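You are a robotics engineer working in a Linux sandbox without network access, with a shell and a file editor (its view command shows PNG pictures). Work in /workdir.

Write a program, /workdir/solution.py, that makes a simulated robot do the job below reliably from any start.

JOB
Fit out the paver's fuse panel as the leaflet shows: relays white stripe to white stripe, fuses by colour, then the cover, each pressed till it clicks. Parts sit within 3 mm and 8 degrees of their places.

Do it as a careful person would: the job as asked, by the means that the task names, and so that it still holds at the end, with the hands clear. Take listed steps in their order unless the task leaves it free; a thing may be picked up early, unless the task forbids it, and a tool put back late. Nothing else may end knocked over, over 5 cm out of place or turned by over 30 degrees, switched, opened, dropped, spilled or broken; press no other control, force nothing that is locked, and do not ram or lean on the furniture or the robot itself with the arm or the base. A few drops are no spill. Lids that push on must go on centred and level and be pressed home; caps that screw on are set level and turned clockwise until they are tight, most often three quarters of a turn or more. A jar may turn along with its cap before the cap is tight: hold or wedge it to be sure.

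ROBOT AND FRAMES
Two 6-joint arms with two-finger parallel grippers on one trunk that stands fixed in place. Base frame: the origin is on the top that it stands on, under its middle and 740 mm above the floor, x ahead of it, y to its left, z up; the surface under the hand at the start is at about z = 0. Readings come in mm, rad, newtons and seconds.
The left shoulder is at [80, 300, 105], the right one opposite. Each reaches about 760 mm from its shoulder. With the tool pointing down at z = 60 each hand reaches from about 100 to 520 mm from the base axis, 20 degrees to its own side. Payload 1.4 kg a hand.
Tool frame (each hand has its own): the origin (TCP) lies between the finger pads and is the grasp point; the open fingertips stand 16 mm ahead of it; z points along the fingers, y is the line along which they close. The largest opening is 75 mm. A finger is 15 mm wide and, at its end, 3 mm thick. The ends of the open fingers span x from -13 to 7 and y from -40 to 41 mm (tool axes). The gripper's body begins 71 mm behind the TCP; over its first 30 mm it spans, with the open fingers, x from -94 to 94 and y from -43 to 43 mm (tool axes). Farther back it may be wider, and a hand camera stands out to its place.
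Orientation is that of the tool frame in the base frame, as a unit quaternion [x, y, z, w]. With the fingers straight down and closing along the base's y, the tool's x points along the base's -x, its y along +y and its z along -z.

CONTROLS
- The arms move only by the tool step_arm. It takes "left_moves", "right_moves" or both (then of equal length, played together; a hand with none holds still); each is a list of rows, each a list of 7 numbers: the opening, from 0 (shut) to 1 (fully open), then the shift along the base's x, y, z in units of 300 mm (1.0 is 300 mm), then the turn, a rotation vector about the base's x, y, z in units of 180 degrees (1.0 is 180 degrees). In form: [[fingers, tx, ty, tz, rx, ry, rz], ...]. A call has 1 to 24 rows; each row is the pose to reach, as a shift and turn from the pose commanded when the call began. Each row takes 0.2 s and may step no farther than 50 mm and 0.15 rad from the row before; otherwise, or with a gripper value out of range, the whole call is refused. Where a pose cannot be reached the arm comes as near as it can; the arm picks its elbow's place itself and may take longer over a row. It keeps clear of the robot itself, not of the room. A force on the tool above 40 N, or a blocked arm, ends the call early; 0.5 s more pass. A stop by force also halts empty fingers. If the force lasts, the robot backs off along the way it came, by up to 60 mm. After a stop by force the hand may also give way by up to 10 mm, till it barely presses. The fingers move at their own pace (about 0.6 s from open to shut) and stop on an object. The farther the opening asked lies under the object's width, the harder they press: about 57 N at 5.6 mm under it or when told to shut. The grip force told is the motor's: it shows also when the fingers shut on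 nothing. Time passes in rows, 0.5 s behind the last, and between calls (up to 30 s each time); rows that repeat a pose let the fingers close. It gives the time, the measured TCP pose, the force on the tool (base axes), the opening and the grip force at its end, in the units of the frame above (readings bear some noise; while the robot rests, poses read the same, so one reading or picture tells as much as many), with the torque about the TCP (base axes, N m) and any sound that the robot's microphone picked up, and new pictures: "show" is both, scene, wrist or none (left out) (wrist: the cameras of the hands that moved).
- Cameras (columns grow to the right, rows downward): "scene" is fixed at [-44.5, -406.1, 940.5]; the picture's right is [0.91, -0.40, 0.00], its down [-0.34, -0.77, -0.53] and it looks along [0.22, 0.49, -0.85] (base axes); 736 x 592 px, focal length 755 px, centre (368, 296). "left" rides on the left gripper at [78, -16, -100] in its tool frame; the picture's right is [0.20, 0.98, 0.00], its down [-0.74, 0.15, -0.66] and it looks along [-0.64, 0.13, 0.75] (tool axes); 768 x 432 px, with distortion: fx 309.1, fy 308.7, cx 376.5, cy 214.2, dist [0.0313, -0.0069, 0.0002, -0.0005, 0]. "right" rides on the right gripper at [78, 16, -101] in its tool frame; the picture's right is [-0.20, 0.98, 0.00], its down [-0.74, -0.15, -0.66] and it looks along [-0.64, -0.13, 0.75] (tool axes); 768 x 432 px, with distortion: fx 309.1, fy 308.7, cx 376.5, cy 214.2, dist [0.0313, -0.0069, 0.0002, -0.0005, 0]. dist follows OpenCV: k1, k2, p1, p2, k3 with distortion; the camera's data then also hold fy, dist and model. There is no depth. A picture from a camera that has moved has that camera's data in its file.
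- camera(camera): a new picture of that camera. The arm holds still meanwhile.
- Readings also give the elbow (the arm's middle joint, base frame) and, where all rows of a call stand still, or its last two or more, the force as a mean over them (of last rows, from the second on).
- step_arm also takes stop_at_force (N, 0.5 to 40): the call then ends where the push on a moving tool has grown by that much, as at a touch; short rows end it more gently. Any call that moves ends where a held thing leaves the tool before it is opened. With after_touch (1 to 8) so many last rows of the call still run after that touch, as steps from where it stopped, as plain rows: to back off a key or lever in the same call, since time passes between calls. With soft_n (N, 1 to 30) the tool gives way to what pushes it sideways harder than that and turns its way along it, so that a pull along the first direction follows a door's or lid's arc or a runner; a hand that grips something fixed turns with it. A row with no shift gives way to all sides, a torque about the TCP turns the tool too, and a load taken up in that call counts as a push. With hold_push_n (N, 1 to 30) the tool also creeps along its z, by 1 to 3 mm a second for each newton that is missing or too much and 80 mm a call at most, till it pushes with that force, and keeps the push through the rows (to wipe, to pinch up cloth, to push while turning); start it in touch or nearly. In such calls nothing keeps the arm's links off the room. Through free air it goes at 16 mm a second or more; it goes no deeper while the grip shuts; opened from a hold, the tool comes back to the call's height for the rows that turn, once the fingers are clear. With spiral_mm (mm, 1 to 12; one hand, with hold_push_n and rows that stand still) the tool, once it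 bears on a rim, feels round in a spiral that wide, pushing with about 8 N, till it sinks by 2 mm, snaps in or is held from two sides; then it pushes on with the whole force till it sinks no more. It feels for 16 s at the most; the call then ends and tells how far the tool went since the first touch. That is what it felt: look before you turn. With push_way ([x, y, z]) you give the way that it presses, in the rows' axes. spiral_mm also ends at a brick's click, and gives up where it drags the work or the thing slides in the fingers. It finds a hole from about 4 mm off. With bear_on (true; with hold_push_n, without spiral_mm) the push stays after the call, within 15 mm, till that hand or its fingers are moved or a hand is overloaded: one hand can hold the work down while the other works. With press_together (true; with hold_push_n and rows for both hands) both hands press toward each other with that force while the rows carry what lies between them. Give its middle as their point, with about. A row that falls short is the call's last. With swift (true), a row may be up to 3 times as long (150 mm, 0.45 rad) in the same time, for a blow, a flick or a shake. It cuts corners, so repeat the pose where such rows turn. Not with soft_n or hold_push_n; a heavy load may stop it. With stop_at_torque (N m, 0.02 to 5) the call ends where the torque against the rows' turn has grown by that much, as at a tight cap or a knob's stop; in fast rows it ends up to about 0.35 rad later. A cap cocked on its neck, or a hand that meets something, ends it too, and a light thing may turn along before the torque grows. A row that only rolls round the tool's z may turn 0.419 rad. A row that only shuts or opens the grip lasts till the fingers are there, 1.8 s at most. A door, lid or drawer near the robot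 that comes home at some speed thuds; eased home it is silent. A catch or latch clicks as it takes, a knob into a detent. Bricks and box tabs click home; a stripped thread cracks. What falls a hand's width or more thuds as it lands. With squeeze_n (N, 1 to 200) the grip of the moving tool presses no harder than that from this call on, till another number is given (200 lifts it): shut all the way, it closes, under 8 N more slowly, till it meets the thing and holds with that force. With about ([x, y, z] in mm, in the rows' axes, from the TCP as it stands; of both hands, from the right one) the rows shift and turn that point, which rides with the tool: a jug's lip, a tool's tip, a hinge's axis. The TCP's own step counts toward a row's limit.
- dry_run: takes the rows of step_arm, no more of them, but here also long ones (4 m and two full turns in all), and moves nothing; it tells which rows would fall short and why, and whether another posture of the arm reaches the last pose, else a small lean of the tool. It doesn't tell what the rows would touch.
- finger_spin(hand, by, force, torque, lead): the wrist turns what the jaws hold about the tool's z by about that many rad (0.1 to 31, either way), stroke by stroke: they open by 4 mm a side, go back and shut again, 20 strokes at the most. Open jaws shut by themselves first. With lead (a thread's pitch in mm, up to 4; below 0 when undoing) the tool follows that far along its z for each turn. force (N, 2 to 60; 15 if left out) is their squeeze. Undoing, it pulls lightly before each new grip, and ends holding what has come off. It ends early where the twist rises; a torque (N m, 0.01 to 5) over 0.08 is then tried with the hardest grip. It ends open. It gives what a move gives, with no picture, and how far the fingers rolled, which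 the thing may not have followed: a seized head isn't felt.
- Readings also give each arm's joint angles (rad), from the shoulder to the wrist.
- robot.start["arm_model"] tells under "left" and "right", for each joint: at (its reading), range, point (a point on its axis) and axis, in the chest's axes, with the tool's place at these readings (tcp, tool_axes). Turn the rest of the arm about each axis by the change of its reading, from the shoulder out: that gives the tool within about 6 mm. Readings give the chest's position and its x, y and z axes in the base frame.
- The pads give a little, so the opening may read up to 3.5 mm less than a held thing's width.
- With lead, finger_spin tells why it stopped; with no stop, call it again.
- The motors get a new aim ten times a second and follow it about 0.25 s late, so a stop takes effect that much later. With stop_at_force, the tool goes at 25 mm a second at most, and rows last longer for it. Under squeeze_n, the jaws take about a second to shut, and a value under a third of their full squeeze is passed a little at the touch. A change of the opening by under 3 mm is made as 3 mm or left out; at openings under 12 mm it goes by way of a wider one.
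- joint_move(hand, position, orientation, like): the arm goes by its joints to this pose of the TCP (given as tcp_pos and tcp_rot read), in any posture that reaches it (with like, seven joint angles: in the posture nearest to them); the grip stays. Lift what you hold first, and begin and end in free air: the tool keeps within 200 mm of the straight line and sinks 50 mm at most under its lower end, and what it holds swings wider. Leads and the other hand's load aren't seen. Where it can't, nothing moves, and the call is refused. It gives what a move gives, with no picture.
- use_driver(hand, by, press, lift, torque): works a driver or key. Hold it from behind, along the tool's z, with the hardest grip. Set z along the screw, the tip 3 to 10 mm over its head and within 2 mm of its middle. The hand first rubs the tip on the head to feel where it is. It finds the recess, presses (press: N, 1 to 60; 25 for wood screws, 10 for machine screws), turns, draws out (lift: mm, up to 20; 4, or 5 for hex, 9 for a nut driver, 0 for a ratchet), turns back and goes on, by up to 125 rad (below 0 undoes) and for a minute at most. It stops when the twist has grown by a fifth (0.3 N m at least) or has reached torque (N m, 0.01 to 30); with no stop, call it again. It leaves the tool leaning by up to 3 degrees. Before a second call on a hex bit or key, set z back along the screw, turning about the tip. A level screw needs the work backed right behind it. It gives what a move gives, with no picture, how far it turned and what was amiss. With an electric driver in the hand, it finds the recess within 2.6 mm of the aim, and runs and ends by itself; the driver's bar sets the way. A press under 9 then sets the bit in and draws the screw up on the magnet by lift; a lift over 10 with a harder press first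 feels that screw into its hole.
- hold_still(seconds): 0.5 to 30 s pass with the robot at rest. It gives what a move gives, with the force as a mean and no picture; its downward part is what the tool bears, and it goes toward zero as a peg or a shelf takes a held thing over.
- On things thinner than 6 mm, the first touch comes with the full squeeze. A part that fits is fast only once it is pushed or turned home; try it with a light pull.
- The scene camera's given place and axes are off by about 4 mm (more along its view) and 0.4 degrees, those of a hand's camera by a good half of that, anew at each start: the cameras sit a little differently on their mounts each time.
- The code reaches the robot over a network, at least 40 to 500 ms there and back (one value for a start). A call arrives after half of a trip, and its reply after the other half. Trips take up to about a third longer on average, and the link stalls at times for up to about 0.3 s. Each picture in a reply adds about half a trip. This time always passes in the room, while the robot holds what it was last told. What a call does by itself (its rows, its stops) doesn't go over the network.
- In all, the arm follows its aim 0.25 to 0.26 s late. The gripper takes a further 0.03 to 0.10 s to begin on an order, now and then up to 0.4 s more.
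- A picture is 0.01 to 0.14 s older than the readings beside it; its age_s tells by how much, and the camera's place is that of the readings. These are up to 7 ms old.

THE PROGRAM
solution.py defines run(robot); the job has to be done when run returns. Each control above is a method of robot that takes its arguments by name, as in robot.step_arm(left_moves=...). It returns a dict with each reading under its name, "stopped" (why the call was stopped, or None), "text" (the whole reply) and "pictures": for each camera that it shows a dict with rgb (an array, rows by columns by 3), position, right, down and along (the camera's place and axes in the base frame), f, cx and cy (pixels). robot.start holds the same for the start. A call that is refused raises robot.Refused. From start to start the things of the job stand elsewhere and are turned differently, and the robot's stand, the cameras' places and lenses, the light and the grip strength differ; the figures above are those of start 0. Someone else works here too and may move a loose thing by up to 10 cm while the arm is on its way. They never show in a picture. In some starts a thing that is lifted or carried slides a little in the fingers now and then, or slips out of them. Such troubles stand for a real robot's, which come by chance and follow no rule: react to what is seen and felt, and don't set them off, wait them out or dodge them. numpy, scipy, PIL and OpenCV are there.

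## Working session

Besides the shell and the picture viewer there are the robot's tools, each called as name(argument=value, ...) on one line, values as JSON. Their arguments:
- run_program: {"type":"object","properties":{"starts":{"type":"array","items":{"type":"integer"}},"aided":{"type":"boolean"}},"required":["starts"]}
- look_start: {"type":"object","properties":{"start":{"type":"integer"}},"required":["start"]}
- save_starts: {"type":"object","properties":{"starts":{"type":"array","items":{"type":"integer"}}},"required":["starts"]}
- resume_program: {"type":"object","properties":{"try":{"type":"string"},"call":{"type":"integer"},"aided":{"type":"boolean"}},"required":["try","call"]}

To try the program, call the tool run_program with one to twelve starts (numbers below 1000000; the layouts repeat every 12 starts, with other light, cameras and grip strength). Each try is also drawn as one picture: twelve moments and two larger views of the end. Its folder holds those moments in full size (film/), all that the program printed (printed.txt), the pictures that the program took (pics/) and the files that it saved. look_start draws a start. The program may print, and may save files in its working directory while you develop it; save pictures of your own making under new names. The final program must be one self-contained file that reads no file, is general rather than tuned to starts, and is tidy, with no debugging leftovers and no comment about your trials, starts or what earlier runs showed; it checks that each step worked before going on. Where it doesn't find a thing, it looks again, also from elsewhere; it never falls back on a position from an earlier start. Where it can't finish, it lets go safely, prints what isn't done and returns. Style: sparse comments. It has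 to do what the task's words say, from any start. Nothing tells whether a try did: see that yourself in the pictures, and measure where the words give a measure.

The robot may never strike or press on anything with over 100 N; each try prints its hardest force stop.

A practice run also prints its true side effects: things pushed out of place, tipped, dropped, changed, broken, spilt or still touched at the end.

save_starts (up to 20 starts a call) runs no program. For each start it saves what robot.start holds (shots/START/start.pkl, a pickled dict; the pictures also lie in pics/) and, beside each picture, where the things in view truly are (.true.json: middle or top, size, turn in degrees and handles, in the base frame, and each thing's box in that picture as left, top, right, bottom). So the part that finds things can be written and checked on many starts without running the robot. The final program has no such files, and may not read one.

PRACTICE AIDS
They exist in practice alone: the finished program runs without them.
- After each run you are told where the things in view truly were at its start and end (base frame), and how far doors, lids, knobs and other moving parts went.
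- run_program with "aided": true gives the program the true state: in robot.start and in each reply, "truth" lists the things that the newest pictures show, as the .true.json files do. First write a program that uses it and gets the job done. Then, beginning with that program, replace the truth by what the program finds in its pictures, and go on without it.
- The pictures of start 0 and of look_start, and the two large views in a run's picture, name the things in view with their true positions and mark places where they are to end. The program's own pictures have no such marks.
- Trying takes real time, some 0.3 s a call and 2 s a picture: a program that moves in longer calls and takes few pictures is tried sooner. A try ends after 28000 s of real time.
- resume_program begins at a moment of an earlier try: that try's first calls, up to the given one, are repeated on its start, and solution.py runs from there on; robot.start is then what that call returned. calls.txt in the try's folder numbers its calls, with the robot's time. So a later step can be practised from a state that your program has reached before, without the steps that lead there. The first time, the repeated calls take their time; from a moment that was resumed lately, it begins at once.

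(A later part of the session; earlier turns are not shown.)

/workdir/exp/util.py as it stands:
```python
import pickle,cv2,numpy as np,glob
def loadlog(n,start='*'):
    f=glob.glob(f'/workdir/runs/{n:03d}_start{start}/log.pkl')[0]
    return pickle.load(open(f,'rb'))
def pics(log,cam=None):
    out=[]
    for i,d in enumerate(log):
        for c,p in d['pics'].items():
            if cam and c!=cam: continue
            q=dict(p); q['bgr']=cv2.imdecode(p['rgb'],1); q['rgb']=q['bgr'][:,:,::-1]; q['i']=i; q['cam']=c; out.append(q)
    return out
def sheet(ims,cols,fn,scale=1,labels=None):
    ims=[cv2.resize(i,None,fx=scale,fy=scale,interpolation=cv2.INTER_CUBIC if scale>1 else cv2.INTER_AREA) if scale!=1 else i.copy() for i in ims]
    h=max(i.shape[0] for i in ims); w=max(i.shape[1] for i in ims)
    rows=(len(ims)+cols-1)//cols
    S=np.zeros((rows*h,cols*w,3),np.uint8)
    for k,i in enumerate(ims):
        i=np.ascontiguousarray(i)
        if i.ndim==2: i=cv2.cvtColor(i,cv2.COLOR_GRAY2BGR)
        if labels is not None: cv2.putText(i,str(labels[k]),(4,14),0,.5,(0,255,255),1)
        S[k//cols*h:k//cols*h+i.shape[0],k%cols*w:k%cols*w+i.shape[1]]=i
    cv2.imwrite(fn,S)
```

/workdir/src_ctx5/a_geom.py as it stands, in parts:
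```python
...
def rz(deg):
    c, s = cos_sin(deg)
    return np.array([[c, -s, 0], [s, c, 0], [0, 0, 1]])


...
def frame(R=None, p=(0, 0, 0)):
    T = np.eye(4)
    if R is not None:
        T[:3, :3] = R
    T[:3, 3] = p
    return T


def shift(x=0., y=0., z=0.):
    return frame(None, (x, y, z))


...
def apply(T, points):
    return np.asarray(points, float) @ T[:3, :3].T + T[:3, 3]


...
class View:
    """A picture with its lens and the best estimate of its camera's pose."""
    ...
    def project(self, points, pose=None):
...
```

```bash
cd /workdir && for s in 42 43 44 45 46 47; do echo "#### $s"; grep -E "==|inserted|pressed|STOPPED|REFUSED|found|^[a-zA-Z]|File" runs/019_start$s/say.txt | cut -c1-170; done
```

```text
#### 42
[86] found [('gre', 'err [ 0.8 -0.  -0.1] tilt 90/90'), ('bro', 'err [ 0.2 -0.4 -0.1] tilt 90/90'), ('gre', 'err [-0.4  0.2 -0.1] tilt 90/90'), ('ora', 'err [-0.5  0.7  0
[86] == yellow fuse take left 5.81 [-77. -87.  17.] tilt 1 t=176
[95] == yellow fuse set_down left 2.33 [-142.  303.   19.] tilt 1 t=221
[104] == yellow fuse take left 0.44 [-142.  317.   17.] tilt 0 t=237
[112] == yellow fuse pivot left 0.44 [ 47. 100.  54.] tilt 48 t=250
[125] == yellow fuse insert left 0.07 [ -0. -28.  67.] tilt 20 t=272
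[140] inserted True [-0.19 -0.29 -0.41 -0.06  0.43 -0.09]
[142] == green fuse take left 0.71 [-169.  -76.   17.] tilt 0 t=297
[149] == green fuse pivot left 0.45 [ 46. 100.  54.] tilt 48 t=310
[160] == green fuse insert left 0.14 [  0. -46.  68.] tilt 17 t=330
[177] inserted True [-0.19  0.99  0.48  0.21  0.54  0.08]
[179] == blue fuse take left 1.58 [-131. -332.   18.] tilt 15 t=357
[206] == blue fuse pivot left 0.82 [47. 25. 51.] tilt 55 t=380
[223] == blue fuse insert left 0.43 [ -0. -62.  70.] tilt 18 t=405
[239] inserted True [-1.07  1.36  0.44  0.25  0.39  0.12]
Not fitted: grey relay, brown relay, grey relay, orange fuse, green fuse, red fuse, cover
#### 43
[92] found [('gre', 'err [-0.7  0.8 -0.1] tilt 90/90'), ('bro', 'err [ 0.2  0.7 -0.1] tilt 90/90'), ('gre', 'err [-0.5  0.3 -0.1] tilt 90/90'), ('ora', 'err [-1.  -0.8  0
[92] == yellow fuse take left 4.17 [-78. -90.  18.] tilt 15 t=201
[104] == yellow fuse set_down left 2.21 [-110.  160.   18.] tilt 2 t=246
[117] == yellow fuse take left 0.48 [-108.  167.   17.] tilt 0 t=263
[130] == yellow fuse pivot left 0.48 [47. -0. 54.] tilt 48 t=283
[139] == yellow fuse insert left 0.05 [ -0. -26.  68.] tilt 17 t=304
[155] inserted True [-0.47 -0.63 -1.04  0.23  0.24 -0.29]
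[157] == green fuse take left 0.92 [-204. -156.   17.] tilt 0 t=333
[169] == green fuse pivot left 0.57 [47. -0. 54.] tilt 48 t=350
[179] == green fuse insert left 0.22 [  0. -45.  68.] tilt 17 t=375
[193] inserted True [-0.44 -0.88 -0.67  0.12 -0.04 -0.2 ]
[195] == blue fuse take right 2.56 [-113. -312.   21.] tilt 0 t=116
[216] == blue fuse pivot right 0.90 [ 49. -75.  54.] tilt 37 t=432
[226] == blue fuse insert right 0.04 [  0. -81.  70.] tilt 12 t=454
[249] inserted False [-2.44  0.24  9.76 -0.8   0.37  0.07]
[266] inserted True [-1.2   1.35 -3.6   0.05  0.02 -0.42]
Not fitted: grey relay, brown relay, grey relay, orange fuse, green fuse, red fuse, cover
#### 44
[94] found [('gre', 'err [ 0.5  0.1 -0.1] tilt 90/90'), ('bro', 'err [ 0.3 -0.4 -0.1] tilt 90/90'), ('gre', 'err [ 0.  -0.1 -0.1] tilt 90/90'), ('ora', 'err [0.5 0.3 0.1]
[94] == yellow fuse take left 0.51 [-168.   12.   17.] tilt 0 t=227
[103] == yellow fuse pivot left 0.48 [46. -0. 54.] tilt 48 t=269
[113] == yellow fuse insert left 0.04 [  0. -30.  67.] tilt 10 t=291
[126] inserted True [-0.42  0.15  0.54 -0.11  0.24  0.13]
[128] == green fuse take left 3.44 [ -77. -165.   18.] tilt 15 t=318
[139] == green fuse set_down left 2.35 [-241.   72.   21.] tilt 15 t=339
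[154] == green fuse take left 0.54 [-224.   71.   17.] tilt 0 t=365
[164] == green fuse pivot left 0.52 [46. -0. 54.] tilt 48 t=380
[172] == green fuse insert left 0.32 [  0. -47.  68.] tilt 9 t=400
[191] inserted True [-0.01  1.47  0.48  0.14  0.17  0.09]
[193] == blue fuse take right 0.92 [  -0. -229.   17.] tilt 0 t=136
[210] == blue fuse pivot right 0.84 [  46. -100.   55.] tilt 48 t=468
[218] == blue fuse insert right 0.04 [  0. -81.  71.] tilt 13 t=489
[225] == blue fuse set_down right 2.58 [  40. -260.   38.] tilt 43 t=503
[229] == blue fuse set_down right 2.74 [  40. -260.   41.] tilt 43 t=511
[236] == blue fuse take right 3.21 [  52. -247.   18.] tilt 15 t=525
[238] == blue fuse take right 3.14 [  43. -252.   17.] tilt 0 t=530
[248] == blue fuse set_down right 2.42 [-197.  -29.   20.] tilt 0 t=547
[250] == blue fuse set_down right 2.42 [-196.  -33.   23.] tilt 2 t=554
[265] == blue fuse take left 0.69 [-197.  -25.   17.] tilt 0 t=444
[284] == blue fuse pivot left 0.67 [47.  0. 53.] tilt 48 t=606
Traceback (most recent call last):
  File "solution.py", line 1995, in run
  File "solution.py", line 1899, in run
  File "solution.py", line 1887, in do_job
  File "solution.py", line 1877, in work_on
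  File "solution.py", line 1833, in put_away
  File "solution.py", line 1579, in anywhere
  File "solution.py", line 79, in apply
TypeError: 'NoneType' object is not subscriptable
#### 45
[80] found [('gre', 'err [ 0.2  0.4 -0.1] tilt 90/90'), ('bro', 'err [ 0.5  0.1 -0.1] tilt 90/90'), ('gre', 'err [-0.7  0.5  1. ] tilt 87/90'), ('ora', 'err [ 0.   0.1 -0
[80] == yellow fuse take right 0.57 [-199.    2.   17.] tilt 0 t=96
[99] == yellow fuse pivot right 0.47 [ 47. -50.  55.] tilt 48 t=225
[107] == yellow fuse insert right 0.04 [  0. -40.  69.] tilt 12 t=244
[126] inserted False [-1.69 -0.6   9.32 -0.4   0.32  0.41]
[142] inserted False [-2.37 -1.44  9.15  0.04  0.32  0.15]
  [156] STOPPED stopped in row 4 (right hand): the force on the tool passed its limit at 40 N (the readings are from after the stop); the commanded pose is now the measur
[157] pressed False [-18.68 -12.71 -21.86  -0.05   0.07   0.  ]
yellow fuse: it did not click
[159] == yellow fuse take right 0.44 [ -4. -34.  74.] tilt 15 t=319
[166] == yellow fuse take right 3.48 [-2. -7. 53.] tilt 0 t=333
[177] == yellow fuse pivot right 1.67 [ 49. -50.  53.] tilt 47 t=353
[188] == yellow fuse insert right 1.25 [  1. -41.  67.] tilt 13 t=375
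[204] inserted True [-0.37  1.46 -2.14 -0.07  0.57 -0.44]
[206] == green fuse take right 4.71 [-261.  -78.   18.] tilt 30 t=403
green fuse: the right arm would come too near the robot
[280] == green fuse take right 4.59 [-262.  -71.   18.] tilt 26 t=420
[293] == green fuse set_down right 2.69 [-174.   71.   18.] tilt 26 t=452
[314] == green fuse take left 0.89 [-164.   68.   17.] tilt 0 t=202
[334] == green fuse pivot left 0.96 [48. 25. 57.] tilt 48 t=510
[344] == green fuse pivot left 1.02 [53. 50. 59.] tilt 23 t=531
[353] == green fuse insert left 0.43 [  1. -50.  69.] tilt 11 t=551
[381] inserted True [ 1.13  3.11  2.21 -0.4   0.58 -0.06]
[383] == blue fuse take right 2.73 [ -96. -349.   17.] tilt 0 t=485
Traceback (most recent call last):
  File "solution.py", line 1995, in run
  File "solution.py", line 1899, in run
  File "solution.py", line 1887, in do_job
  File "solution.py", line 1877, in work_on
  File "solution.py", line 1833, in put_away
  File "solution.py", line 1579, in anywhere
  File "solution.py", line 79, in apply
TypeError: 'NoneType' object is not subscriptable
#### 46
[88] found [('gre', 'err [-0.1 -0.1 -0.1] tilt 90/90'), ('bro', 'err [-0.3  0.3 -0.1] tilt 90/90'), ('gre', 'err [-0.2  1.1 -0.1] tilt 90/90'), ('ora', 'err [-0.5  0.4  0
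[88] == yellow fuse take right 2.99 [ -77. -113.   17.] tilt 0 t=102
[101] == yellow fuse set_down right 2.23 [  72. -222.   19.] tilt 0 t=252
[108] == yellow fuse take right 0.46 [  69. -236.   17.] tilt 0 t=267
[117] == yellow fuse pivot right 0.46 [ 47. -50.  54.] tilt 48 t=280
[125] == yellow fuse insert right 0.03 [  0. -37.  69.] tilt 7 t=300
[144] inserted True [-0.43  0.91 -3.01 -0.08  0.04  0.04]
[146] == green fuse take right 1.04 [-184.   -5.   17.] tilt 0 t=333
[157] == green fuse pivot right 0.88 [ 47. -75.  54.] tilt 48 t=348
[168] == green fuse insert right 0.15 [  0. -59.  68.] tilt 12 t=373
[186] inserted True [-1.75  0.03 -1.03 -0.17  0.45  0.35]
[188] == blue fuse take right 1.20 [ -96. -348.   17.] tilt 0 t=403
[196] == blue fuse pivot right 0.89 [  47. -100.   54.] tilt 48 t=418
[208] == blue fuse insert right 0.05 [ -1. -80.  70.] tilt 13 t=440
[224] inserted False [-2.1  -0.68  8.06  0.29  0.43  0.22]
  [237] STOPPED stopped in row 4 (right hand): the force on the tool passed its limit at 40 N (the readings are from after the stop); the commanded pose is now the measur
[238] pressed False [-20.84 -11.8  -21.68  -0.05   0.08  -0.01]
blue fuse: it did not click
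[240] == blue fuse take right 0.41 [ -0. -73.  73.] tilt 0 t=491
blue fuse: there is no way to bring it to its place
blue fuse: there is no way to bring it to its place
Not fitted: grey relay, brown relay, grey relay, orange fuse, blue fuse, green fuse, red fuse, cover
#### 47
[90] found [('gre', 'err [-0.6  0.2 -1.2] tilt 89/90'), ('bro', 'err [-0.2  0.9 -0.1] tilt 90/90'), ('gre', 'err [-0.  -0.4 -0.1] tilt 90/90'), ('ora', 'err [0.1 0.  0.1]
[90] == yellow fuse take right 0.48 [-215. -100.   17.] tilt 0 t=98
[115] == yellow fuse pivot right 0.46 [ 46. -50.  54.] tilt 48 t=253
[123] == yellow fuse insert right 0.06 [  1. -39.  68.] tilt 15 t=272
[139] inserted True [-0.29  0.06 -1.37  0.03  0.28 -0.33]
[141] == green fuse take right 7.37 [-183. -196.   22.] tilt 28 t=299
green fuse: the right arm would come too near the robot
green fuse: there is no way to bring it to its place
[161] == green fuse take right 7.34 [-192. -201.   22.] tilt 28 t=333
[178] == green fuse set_down right 2.93 [ -80. -380.   21.] tilt 28 t=355
[182] == green fuse set_down right 2.88 [-205.  -81.   25.] tilt 30 t=362
[223] == green fuse take right 0.90 [-193.  -79.   17.] tilt 0 t=381
[235] == green fuse pivot right 0.85 [ 46. -75.  55.] tilt 48 t=401
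[244] == green fuse insert right 0.11 [  0. -60.  67.] tilt 15 t=420
[259] inserted True [-1.65  0.43 -0.95 -0.25  0.15  0.3 ]
[261] == blue fuse take right 0.92 [   8. -332.   17.] tilt 0 t=446
[269] == blue fuse pivot right 0.78 [ 46. -75.  55.] tilt 48 t=460
[280] == blue fuse insert right 0.07 [  0. -79.  70.] tilt 13 t=481
[294] inserted True [-0.4   0.69 -2.68  0.04  0.26  0.01]
Not fitted: grey relay, brown relay, grey relay, orange fuse, green fuse, red fuse, cover
```

```bash
cd /workdir && cat exp/calls.py exp/show.py && python3 exp/calls.py 19:41 0-11t | cut -c1-400
```

```text
import sys; sys.path.insert(0,'/workdir/exp')
from util import *
np.set_printoptions(precision=1,suppress=True,linewidth=170)
n,st=sys.argv[1].split(':'); log=loadlog(int(n),st)
for a in sys.argv[2:]:
    full=a.endswith('t'); a=a.rstrip('t'); lo,hi=(map(int,a.split('-')) if '-' in a else (int(a),int(a)))
    for i in range(lo,hi+1):
        d=log[i]; name,kw=d['call']; h=kw.get('hand') or ('left' if 'left_moves' in kw else 'right')
        if name=='step_arm' or name=='joint_move':
            rows=kw.get(h+'_moves',[[0]])
            print(i,h[0],name[:4],len(rows),'%.0f'%(rows[-1][0]*75),{k:v for k,v in kw.items() if k in('squeeze_n',)},'t%.1f'%d['time_s'],np.array(d[h+'_tcp_pos']),'q',np.degrees(d[h+'_joint angles'])[[0,1,3,4,5,6]].round(),'F',np.array(d[h+'_force']),'w',d[h+'_width'],d[h+'_finger_force'],d.get('heard') or '',d.get('stopped') or '')
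        else: print(i,name)
        if full: print('    ',[l for l in d.get('text','').split('\n') if not l.startswith(('left_','right_','chest','time_s'))])
exec(open('/workdir/exp/v5.py').read())
def logview(log,i):
    d=log[i]; c=[c for c in d['pics'] if c!='scene'][0]; p=d['pics'][c]
    v=View(dict(p,rgb=cv2.imdecode(p['rgb'],1)[:,:,::-1])); v.cam=c; v.pose=d['notes'].get('pose'); v.i=i; v.width=d.get(c+'_width'); v.q=d['notes'].get('q')
    return v
SH={'fuse':FUSE,'relay':RELAY,'cover':COVER}
if sys.argv[0].endswith('show.py'):
    n,st=sys.argv[1].split(':'); log=loadlog(int(n),st); ims=[];lab=[]
    for a in sys.argv[2:]:
        full=a.endswith('f'); i=int(a.rstrip('f'))
        while not log[i]['pics']: i+=1
        v=logview(log,i); fit=log[i]['notes'].get('fit')
        if full: ims.append(cv2.resize(v.rgb[:,:,::-1],(640,360)))
        elif fit and v.pose is not None:
            s=SH[fit[0].split()[-1]]; ims.append(draw(v,s,fit[1],130 if s is not COVER else 420,2 if s is not COVER else 260/420))
        else: ims.append(cv2.resize(v.rgb[130:300,290:460,::-1],(260,260)))
        lab.append(i)
    sheet(ims,2 if full else 5,'v/a.png',1,lab)
0 start
     []
1 l join 1 0 {} t1.4 [390.3 219.5 134.1] q [12. 25. 72. 83. 89. 11.] F [ 0.6 -0.4 -0.8] w 74.9 0.0  
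     []
2 r join 1 0 {} t2.5 [ 399.  -292.   122.3] q [ 1. 26. 74. 81. 89.  1.] F [-0.3  0.   0.6] w 74.9 0.0  
     []
3 l step 7 0 {} t4.7 [259.1 298.8 205.6] q [  0. -15.  98.  84.  90.   0.] F [ 2.6 -1.2  3.4] w 0.0 45.3  
     ["left joints allow a turn about the tool's z of: [2.094, -2.269]"]
4 r step 6 0 {} t6.6 [ 257.8 -300.2  202.2] q [ -0. -15.  99.  84.  90.  -0.] F [3.2 1.4 3.4] w 0.0 40.9  
     ["right joints allow a turn about the tool's z of: [2.269, -2.269]"]
5 dry_run
     ['every row is in reach']
6 l step 21 0 {} t11.6 [213.3 514.2 227.8] q [-53.  -4.  84.  83.  92.  -0.] F [-1.4  2.5  1.9] w 0.0 45.3  stopped in row 19 (left hand): the arm was blocked; the commanded pose is now the measured one
     ["left joints allow a turn about the tool's z of: [2.094, -2.094]", 'the left forearm leant on something, up to 10 N', 'stops so far: 1', 'stopped in row 19 (left hand): the arm was blocked; the commanded pose is now the measured one']
7 l join 1 0 {} t12.6 [213.1 514.2 227.8] q [-53.  -4.  84.  83.  92.  -0.] F [-0.6  1.5  0.3] w 0.0 45.5  
     ['stops so far: 1']
8 dry_run
     ['every row is in reach']
9 l step 6 0 {} t14.5 [200.1 526.2 227. ] q [-58.  -3.  83.  83.  91.  -0.] F [0.2 2.3 1.8] w 0.0 45.3  stopped in row 4 (left hand): the arm was blocked; the commanded pose is now the measured one
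     ["left joints allow a turn about the tool's z of: [2.094, -2.094]", 'the left forearm leant on something, up to 11 N', 'stops so far: 2', 'stopped in row 4 (left hand): the arm was blocked; the commanded pose is now the measured one']
10 dry_run
     ['every row is in reach']
11 r step 22 0 {} t20.0 [ 182.4 -562.1  220.8] q [-65.   1.  81.  81.  90.  -1.] F [-1.9  6.8 -7.4] w 0.0 40.8  
     ["right joints allow a turn about the tool's z of: [2.094, -2.094]", 'stops so far: 2']
```

View /workdir/runs/019_start41/film.png

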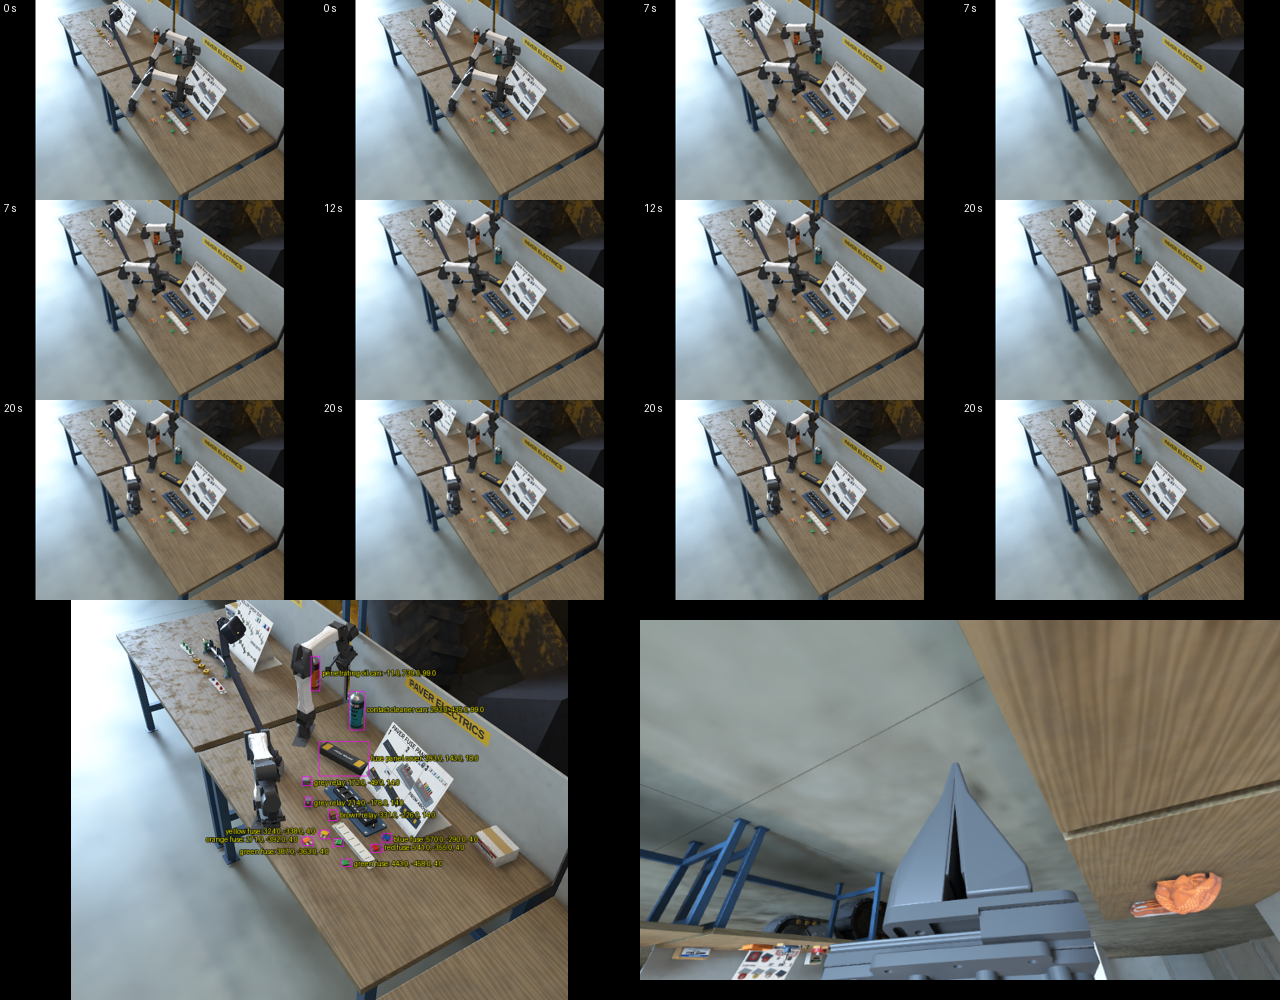

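```bash
cd /workdir && ls runs/019_start41/film runs/019_start41/pics; python3 -c "
import cv2,glob
f=sorted(glob.glob('runs/019_start41/film/*'))
print(f)
im=cv2.imread(f[5]); print(im.shape)
cv2.imwrite('v/a.png',cv2.resize(im[0:330,200:640],None,fx=2.5,fy=2.5,interpolation=cv2.INTER_CUBIC))
"
```

```text
runs/019_start41/film:
00_0s.png
01_0s.png
02_7s.png
03_7s.png
04_7s.png
05_12s.png
06_12s.png
07_20s.png
08_20s.png
09_20s.png
10_20s.png
11_20s.png

runs/019_start41/pics:
000_left.json
000_left.png
000_right.json
000_right.png
000_scene.json
000_scene.png
['runs/019_start41/film/00_0s.png', 'runs/019_start41/film/01_0s.png', 'runs/019_start41/film/02_7s.png', 'runs/019_start41/film/03_7s.png', 'runs/019_start41/film/04_7s.png', 'runs/019_start41/film/05_12s.png', 'runs/019_start41/film/06_12s.png', 'runs/019_start41/film/07_20s.png', 'runs/019_start41/film/08_20s.png', 'runs/019_start41/film/09_20s.png', 'runs/019_start41/film/10_20s.png', 'runs/019_start41/film/11_20s.png']
(400, 640, 3)
```

View /workdir/v/a.png

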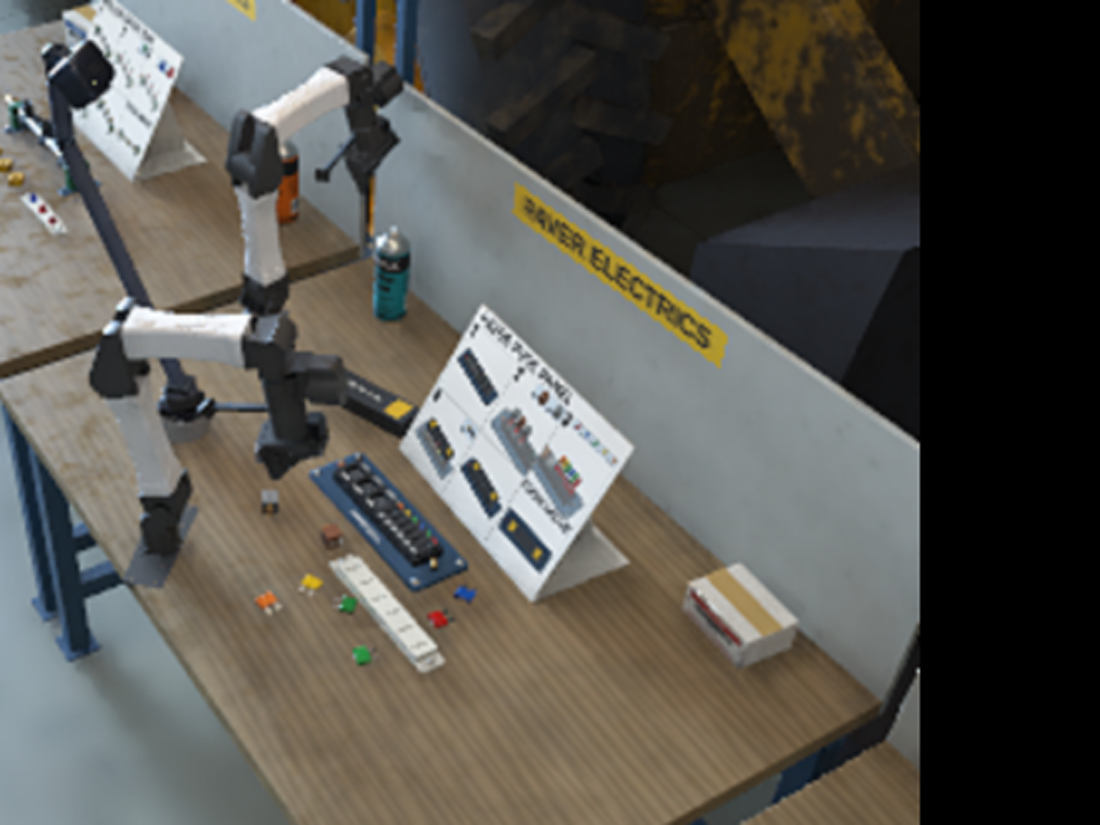

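```bash
cd /workdir && python3 -c "
import cv2,glob,numpy as np
f=sorted(glob.glob('runs/019_start41/film/*'))
a=[cv2.resize(cv2.imread(f[k])[0:200,200:420],None,fx=2.6,fy=2.6,interpolation=cv2.INTER_CUBIC) for k in (0,3)]
s=cv2.imread('runs/019_start41/pics/000_scene.png'); l=cv2.imread('runs/019_start41/pics/000_left.png')
top=np.hstack(a); bot=np.hstack([cv2.resize(s,(500,402)),cv2.resize(l,(top.shape[1]-500,402))])
cv2.imwrite('v/a.png',np.vstack([top,bot]))
"; cat runs/019_start41/calls.txt | cut -c1-300; ls runs/019_start41
```

```text
1 1.4 s joint_move
2 2.5 s joint_move
3 4.7 s step_arm
4 6.6 s step_arm
5 7.2 s dry_run
6 11.6 s step_arm
7 12.6 s joint_move
8 12.9 s dry_run
9 14.5 s step_arm
10 14.8 s dry_run
11 20.0 s step_arm
calls.txt
film
film.png
log.pkl
pics
printed.txt
say.txt
solution.py
```

View /workdir/v/a.png

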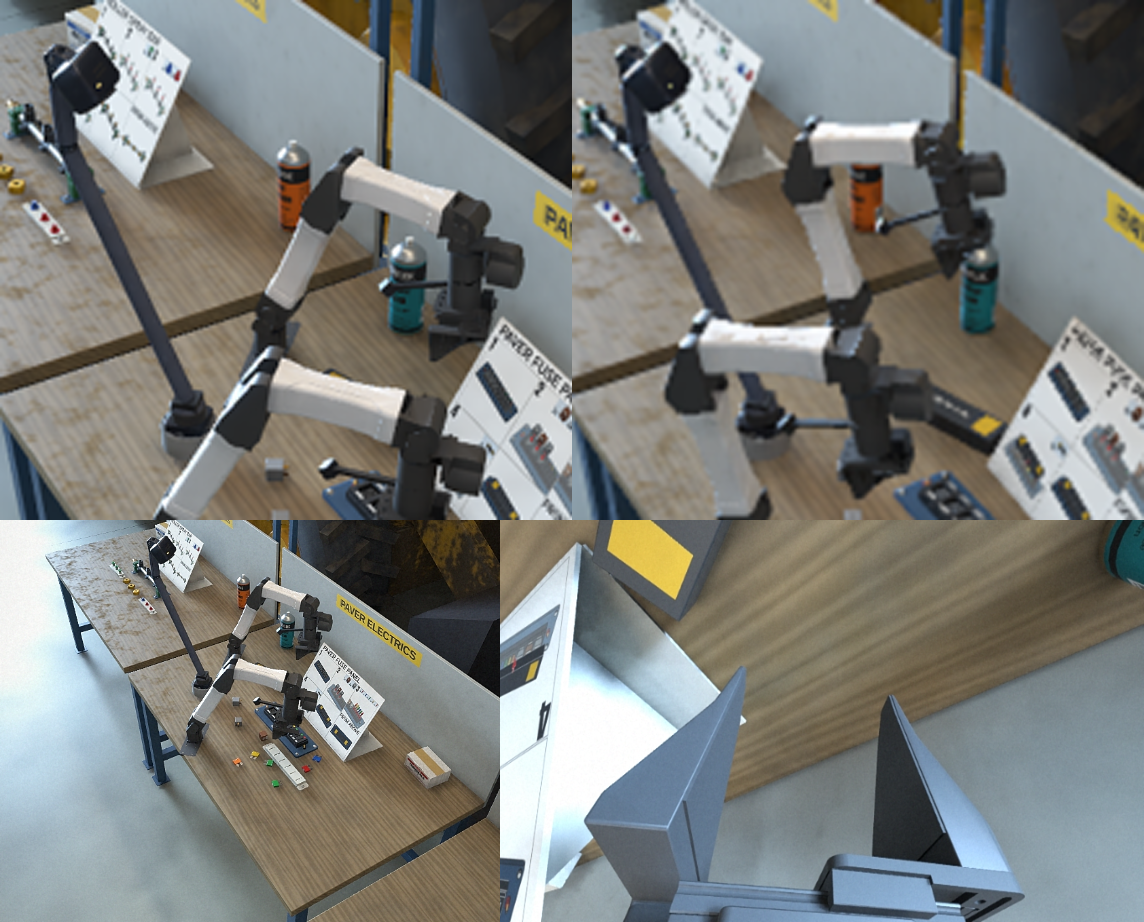

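```bash
cd /workdir && cat exp/lib.py exp/util.py | head -70; cat > exp/y1.py <<'E'
exec(open('/workdir/exp/lib.py').read())
import sys
ims=[]
for st,W in ((41,frame(rz(45),(410,-155,0))),(39,frame(rz(-45),(410,155,0))),(36,shift(330,150)),(46,shift(330,-50))):
    log=loadlog(19,st); p=log[0]['pics']['scene']; im=cv2.imdecode(p['rgb'],1); v=View(dict(p,rgb=im[:,:,::-1]))
    for x,z,c in ((390,0,(0,0,255)),(420,0,(0,255,0)),(405,400,(255,0,0))):
        P=v.project(apply(W,[(x,y,z) for y in range(-700,701,50)]))
        for a in P: cv2.circle(im,tuple(int(t) for t in a),2,c,-1)
    ims.append(im)
print(np.degrees(log[0]['arm_model']['left']['range']).round())
cv2.imwrite('v/a.png',np.vstack([np.hstack(ims[:2]),np.hstack(ims[2:])]))
E
python3 exp/y1.py
```

```text
import sys,time,glob; sys.path.insert(0,'/workdir/exp')
from util import *
for f in sorted(glob.glob('/workdir/src/*.py')): exec(compile(open(f).read(),f,'exec'))
np.set_printoptions(precision=2,suppress=True,linewidth=170)
def say(*a): print(*['%.2f' % x if isinstance(x, float) else x for x in a])
def note(**k): pass
import pickle,cv2,numpy as np,glob
def loadlog(n,start='*'):
    f=glob.glob(f'/workdir/runs/{n:03d}_start{start}/log.pkl')[0]
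    return pickle.load(open(f,'rb'))
def pics(log,cam=None):
    out=[]
    for i,d in enumerate(log):
        for c,p in d['pics'].items():
            if cam and c!=cam: continue
            q=dict(p); q['bgr']=cv2.imdecode(p['rgb'],1); q['rgb']=q['bgr'][:,:,::-1]; q['i']=i; q['cam']=c; out.append(q)
    return out
def sheet(ims,cols,fn,scale=1,labels=None):
    ims=[cv2.resize(i,None,fx=scale,fy=scale,interpolation=cv2.INTER_CUBIC if scale>1 else cv2.INTER_AREA) if scale!=1 else i.copy() for i in ims]
    h=max(i.shape[0] for i in ims); w=max(i.shape[1] for i in ims)
    rows=(len(ims)+cols-1)//cols
    S=np.zeros((rows*h,cols*w,3),np.uint8)
    for k,i in enumerate(ims):
        i=np.ascontiguousarray(i)
        if i.ndim==2: i=cv2.cvtColor(i,cv2.COLOR_GRAY2BGR)
        if labels is not None: cv2.putText(i,str(labels[k]),(4,14),0,.5,(0,255,255),1)
        S[k//cols*h:k//cols*h+i.shape[0],k%cols*w:k%cols*w+i.shape[1]]=i
    cv2.imwrite(fn,S)
[[-148.  173.]
 [ -88.  118.]
 [   0.    0.]
 [   2.  175.]
 [ -88.   88.]
 [   2.  178.]
 [-118.  118.]]
```

View /workdir/v/a.png

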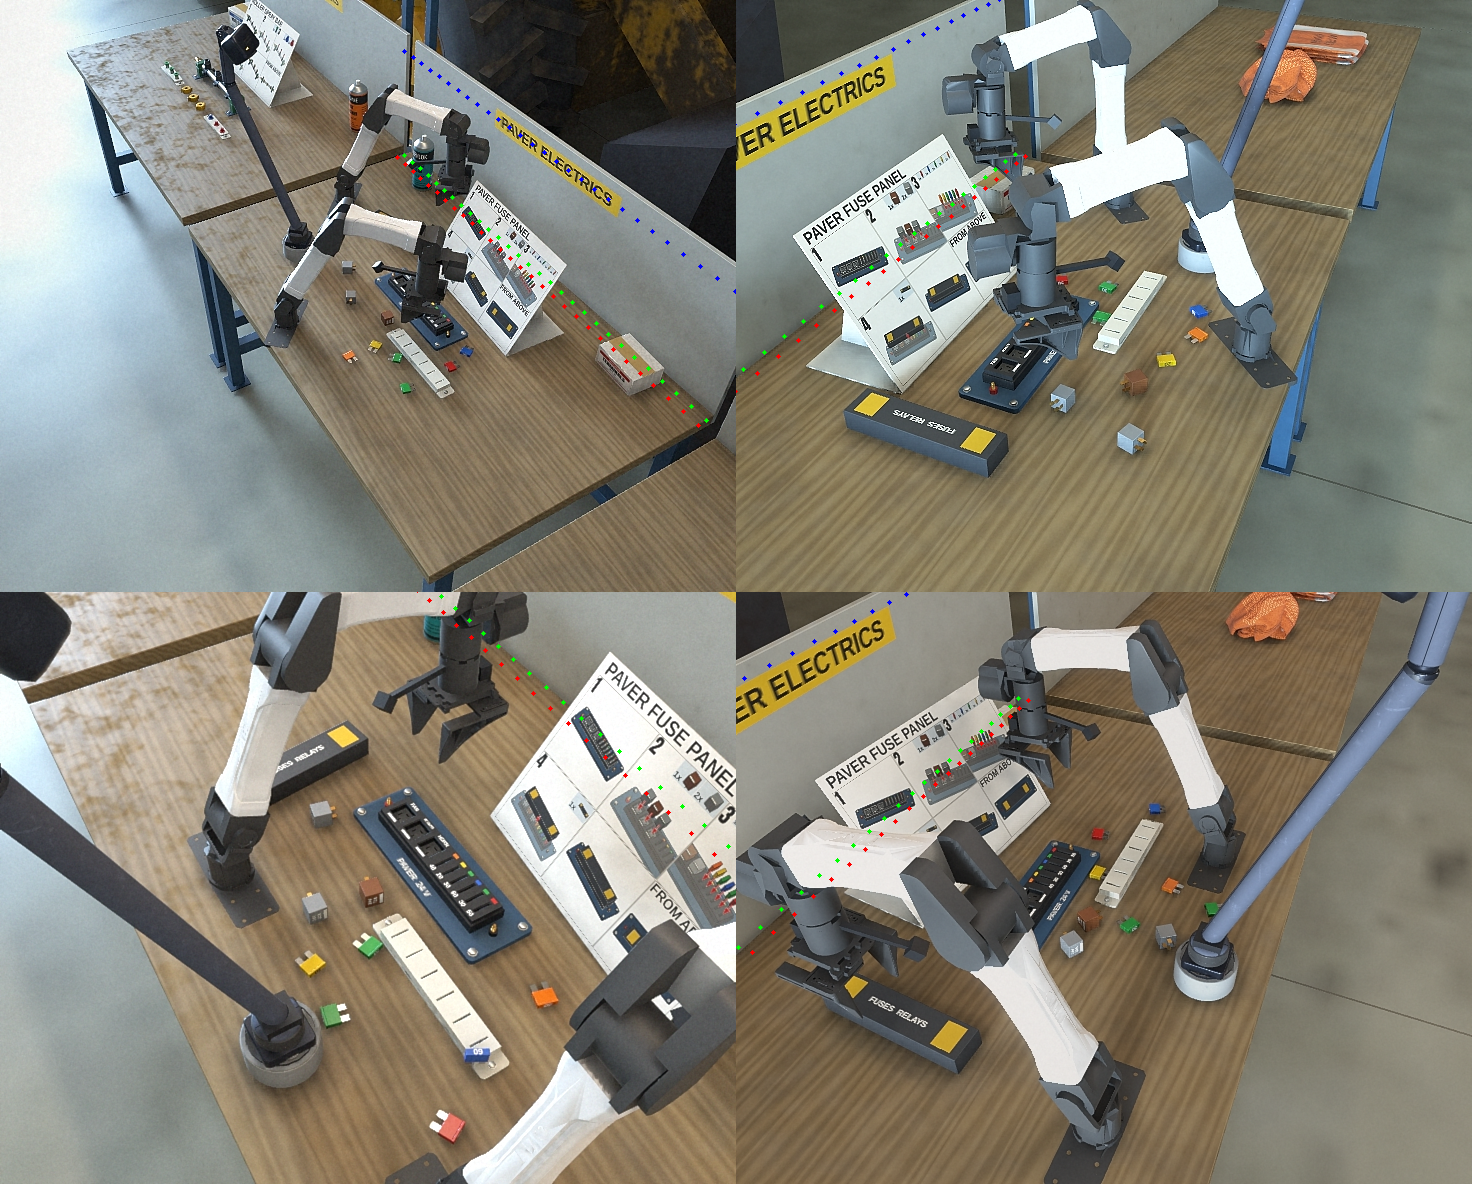

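```bash
cd /workdir && awk -F'[][]' '$2>=208 && $2<=240' runs/019_start46/say.txt | cut -c1-200; python3 exp/calls.py 19:46 216-238 | cut -c1-200
```

```text
[208] sight right reach 0.71 [ 0.65 -0.02  0.18 -0.19  0.1  -0.02]
[208]   way round 276.52 [277. 277. 217.]
[208]   way round 276.09 [276. 276. 216.]
[208] measure blue fuse 7.99 lean 13 [-5.3 -0.4 14. ] [0.83 0.93 1.02] err [ 0.6  0.2 -2.4] tilt 11/9
[208] == blue fuse insert right 0.05 [ -1. -80.  70.] tilt 13 t=440
[210] sight right reach 0.69 [ 0.   -0.06 -0.41  0.05 -0.    0.03]
[210]   way round 224.36 [224. 224. 205.]
[210]   way round 224.36 [224. 224. 205.]
[210] measure blue fuse 1.54 lean 13 [-5.8 -0.6 15.2] [0.67 0.87 1.  ] err [ 1.   3.4 -3.6] tilt 0/2
[211]   down 30.40 [-0.85  0.37  1.56  0.2   0.09  0.05]
[212]   down 17.40 [-0.67 -0.41  1.66 -0.12  0.14  0.18]
[213] sight right reach 0.64 [ 0.15  0.05  0.02  0.05 -0.1  -0.07]
[213]   way round 210.22 [210. 210. 200.]
[213]   way round 219.02 [219. 219. 207.]
[213] measure blue fuse 0.80 lean 13 [-6.  -0.6 15.9] [0.61 0.89 1.03] err [ 0.5  3.4 -3.8] tilt 1/1
[215]   down 14.90 [-0.39  0.39 -0.01 -0.08  0.13  0.01]
[217]   push 4 [-1.79 -1.2   8.19 -0.17  0.56  0.02] None
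[218]   push 8 [-2.47 -0.96  7.48 -0.26  0.6   0.12] None
[219]   push 11 [-3.07 -0.6   6.92 -0.42  0.69  0.31] None
[220]   push 14 [-3.72 -0.51  6.3  -0.4   0.76  0.33] None
[221]   push 17 [-4.25 -2.36  4.95 -0.59  0.98  0.21] None
[222]   push 20 [-5.3  -1.85  3.9  -0.69  1.12  0.35] None
[224]   way round 206.53 [207. 207. 187.]
[224]   way round 206.53 [207. 207. 187.]
[224] measure blue fuse 0.22 lean 13 [-5.9 -0.6 15.8] [0.6  0.88 1.  ] err [-0.2  3.4 -4.1] tilt 1/2
[224] inserted False [-2.1  -0.68  8.06  0.29  0.43  0.22]
[229]   down 15.40 [-0.14 -0.15 -0.36 -0.    0.04 -0.11]
[231]   push 5 [-5.84 -4.47 -2.07 -1.29  2.03 -0.07] None
[232]   push 10 [-19.3  -13.13 -20.62  -3.47   5.43  -0.14] None
[233]   push 15 [-20.14 -12.83 -23.05  -3.19   4.83   0.1 ] None
[234]   push 20 [-22.25 -13.65 -24.91  -3.33   5.13  -0.16] None
[235]   push 25 [-22.28 -14.78 -27.86  -3.37   5.15  -0.37] None
[236]   push 29 [-22.27 -15.69 -28.7   -3.49   5.26  -0.51] None
  [237] STOPPED stopped in row 4 (right hand): the force on the tool passed its limit at 40 N (the readings are from after the stop); the commanded pose is now the measured one
[238] pressed False [-20.84 -11.8  -21.68  -0.05   0.08  -0.01]
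[240] == blue fuse take right 0.41 [ -0. -73.  73.] tilt 0 t=491
216 r step 4 0 {} t454.1 [ 328.1 -126.1   85.6] q [ 33.   8. 104.  59.  77. -56.] F [3.8 4.3 2.9] w 28.2 50.0  
217 r step 4 0 {} t455.6 [ 325.6 -127.4   81.4] q [ 33.   8. 105.  59.  77. -56.] F [-0.1  0.6  6.7] w 28.2 50.0  
218 r step 4 0 {} t457.1 [ 325.5 -127.5   80.8] q [ 33.   8. 105.  59.  77. -56.] F [ 0.5  0.7 12.4] w 28.2 49.9  
219 r step 4 0 {} t458.7 [ 325.1 -127.4   80.3] q [ 33.   8. 105.  59.  78. -56.] F [-0.5  0.1 15.2] w 28.2 49.2  
220 r step 4 0 {} t460.2 [ 324.7 -127.3   79.8] q [ 33.   8. 105.  59.  77. -56.] F [ 3.   2.1 20.4] w 28.2 49.9  
221 r step 4 0 {} t461.8 [ 323.8 -128.4   78.1] q [ 33.   8. 105.  59.  78. -56.] F [ 1.3  1.1 21.4] w 28.2 50.4  
222 r step 4 0 {} t463.3 [ 323.3 -128.1   77.1] q [ 33.   8. 105.  59.  78. -56.] F [ 0.6  0.8 24.7] w 28.2 50.0  
223 r step 3 0 {} t464.6 [ 325.7 -126.9   81.4] q [ 33.   8. 105.  59.  77. -56.] F [1.  0.  7.2] w 28.2 50.1  
224 camera
225 r step 4 36 {'squeeze_n': 200} t467.5 [ 325.8 -126.7   82. ] q [ 33.   8. 105.  59.  77. -56.] F [0.3 0.6 1. ] w 35.8 0.1  
226 r step 6 36 {} t469.4 [ 326.  -127.1  127.3] q [ 33.   7.  95.  69.  77. -56.] F [-0.5 -0.8 -4.2] w 35.8 0.0  
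227 r step 4 0 {'squeeze_n': 200} t471.2 [ 325.8 -127.4  128. ] q [ 33.   7.  95.  69.  77. -56.] F [-1.8 -1.  -5.5] w 0.0 41.9  
228 r step 6 0 {} t473.1 [ 327.7 -121.1   91.7] q [ 34.   8. 102.  60.  78. -55.] F [ 2.4 -1.6  3.1] w 0.0 41.8  
229 r step 2 0 {} t474.2 [ 327.9 -121.3   89.5] q [ 34.   8. 103.  60.  78. -55.] F [1.  0.1 2.9] w 0.0 42.1  
230 r step 4 0 {} t475.7 [ 328.2 -121.2   82.1] q [ 34.   8. 105.  58.  78. -55.] F [ 0.9 -0.7  3.8] w 0.0 41.8  
231 r step 4 0 {} t477.2 [ 322.3 -126.    72.4] q [ 33.  10. 105.  59.  78. -55.] F [0.3 0.3 2.4] w 0.0 42.2  
232 r step 4 0 {} t478.7 [ 309.7 -133.9   53.3] q [ 33.  11. 108.  58.  78. -55.] F [1.1 0.4 3.5] w 0.0 41.6  
233 r step 4 0 {} t480.2 [ 309.1 -133.9   50.8] q [ 34.  10. 109.  57.  78. -55.] F [ 3.1  1.4 21.7] w 0.0 41.8  
234 r step 4 0 {} t481.7 [ 307.2 -134.7   49.1] q [ 34.  10. 110.  57.  78. -55.] F [ 3.3  1.  26.9] w 0.0 42.0  
235 r step 4 0 {} t483.2 [ 306.7 -135.7   45.9] q [ 34.  10. 110.  56.  78. -54.] F [ 4.2  2.4 31.5] w 0.0 42.0  
236 r step 4 0 {} t484.7 [ 306.8 -136.2   45.2] q [ 33.  11. 110.  56.  78. -54.] F [ 3.8  2.7 36.6] w 0.0 41.8  
237 r step 4 0 {} t486.1 [ 306.5 -133.8   52.9] q [ 34.  10. 110.  57.  77. -54.] F [-1.  -0.8  2.6] w 0.0 0.0  stopped in row 4 (right hand): the force on the tool passed its limit at 40 N (the readi
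238 r step 3 0 {} t487.4 [ 307.3 -133.9   52.2] q [ 34.  10. 110.  57.  77. -54.] F [-3.2 -2.7  9.9] w 0.0 0.0  
```

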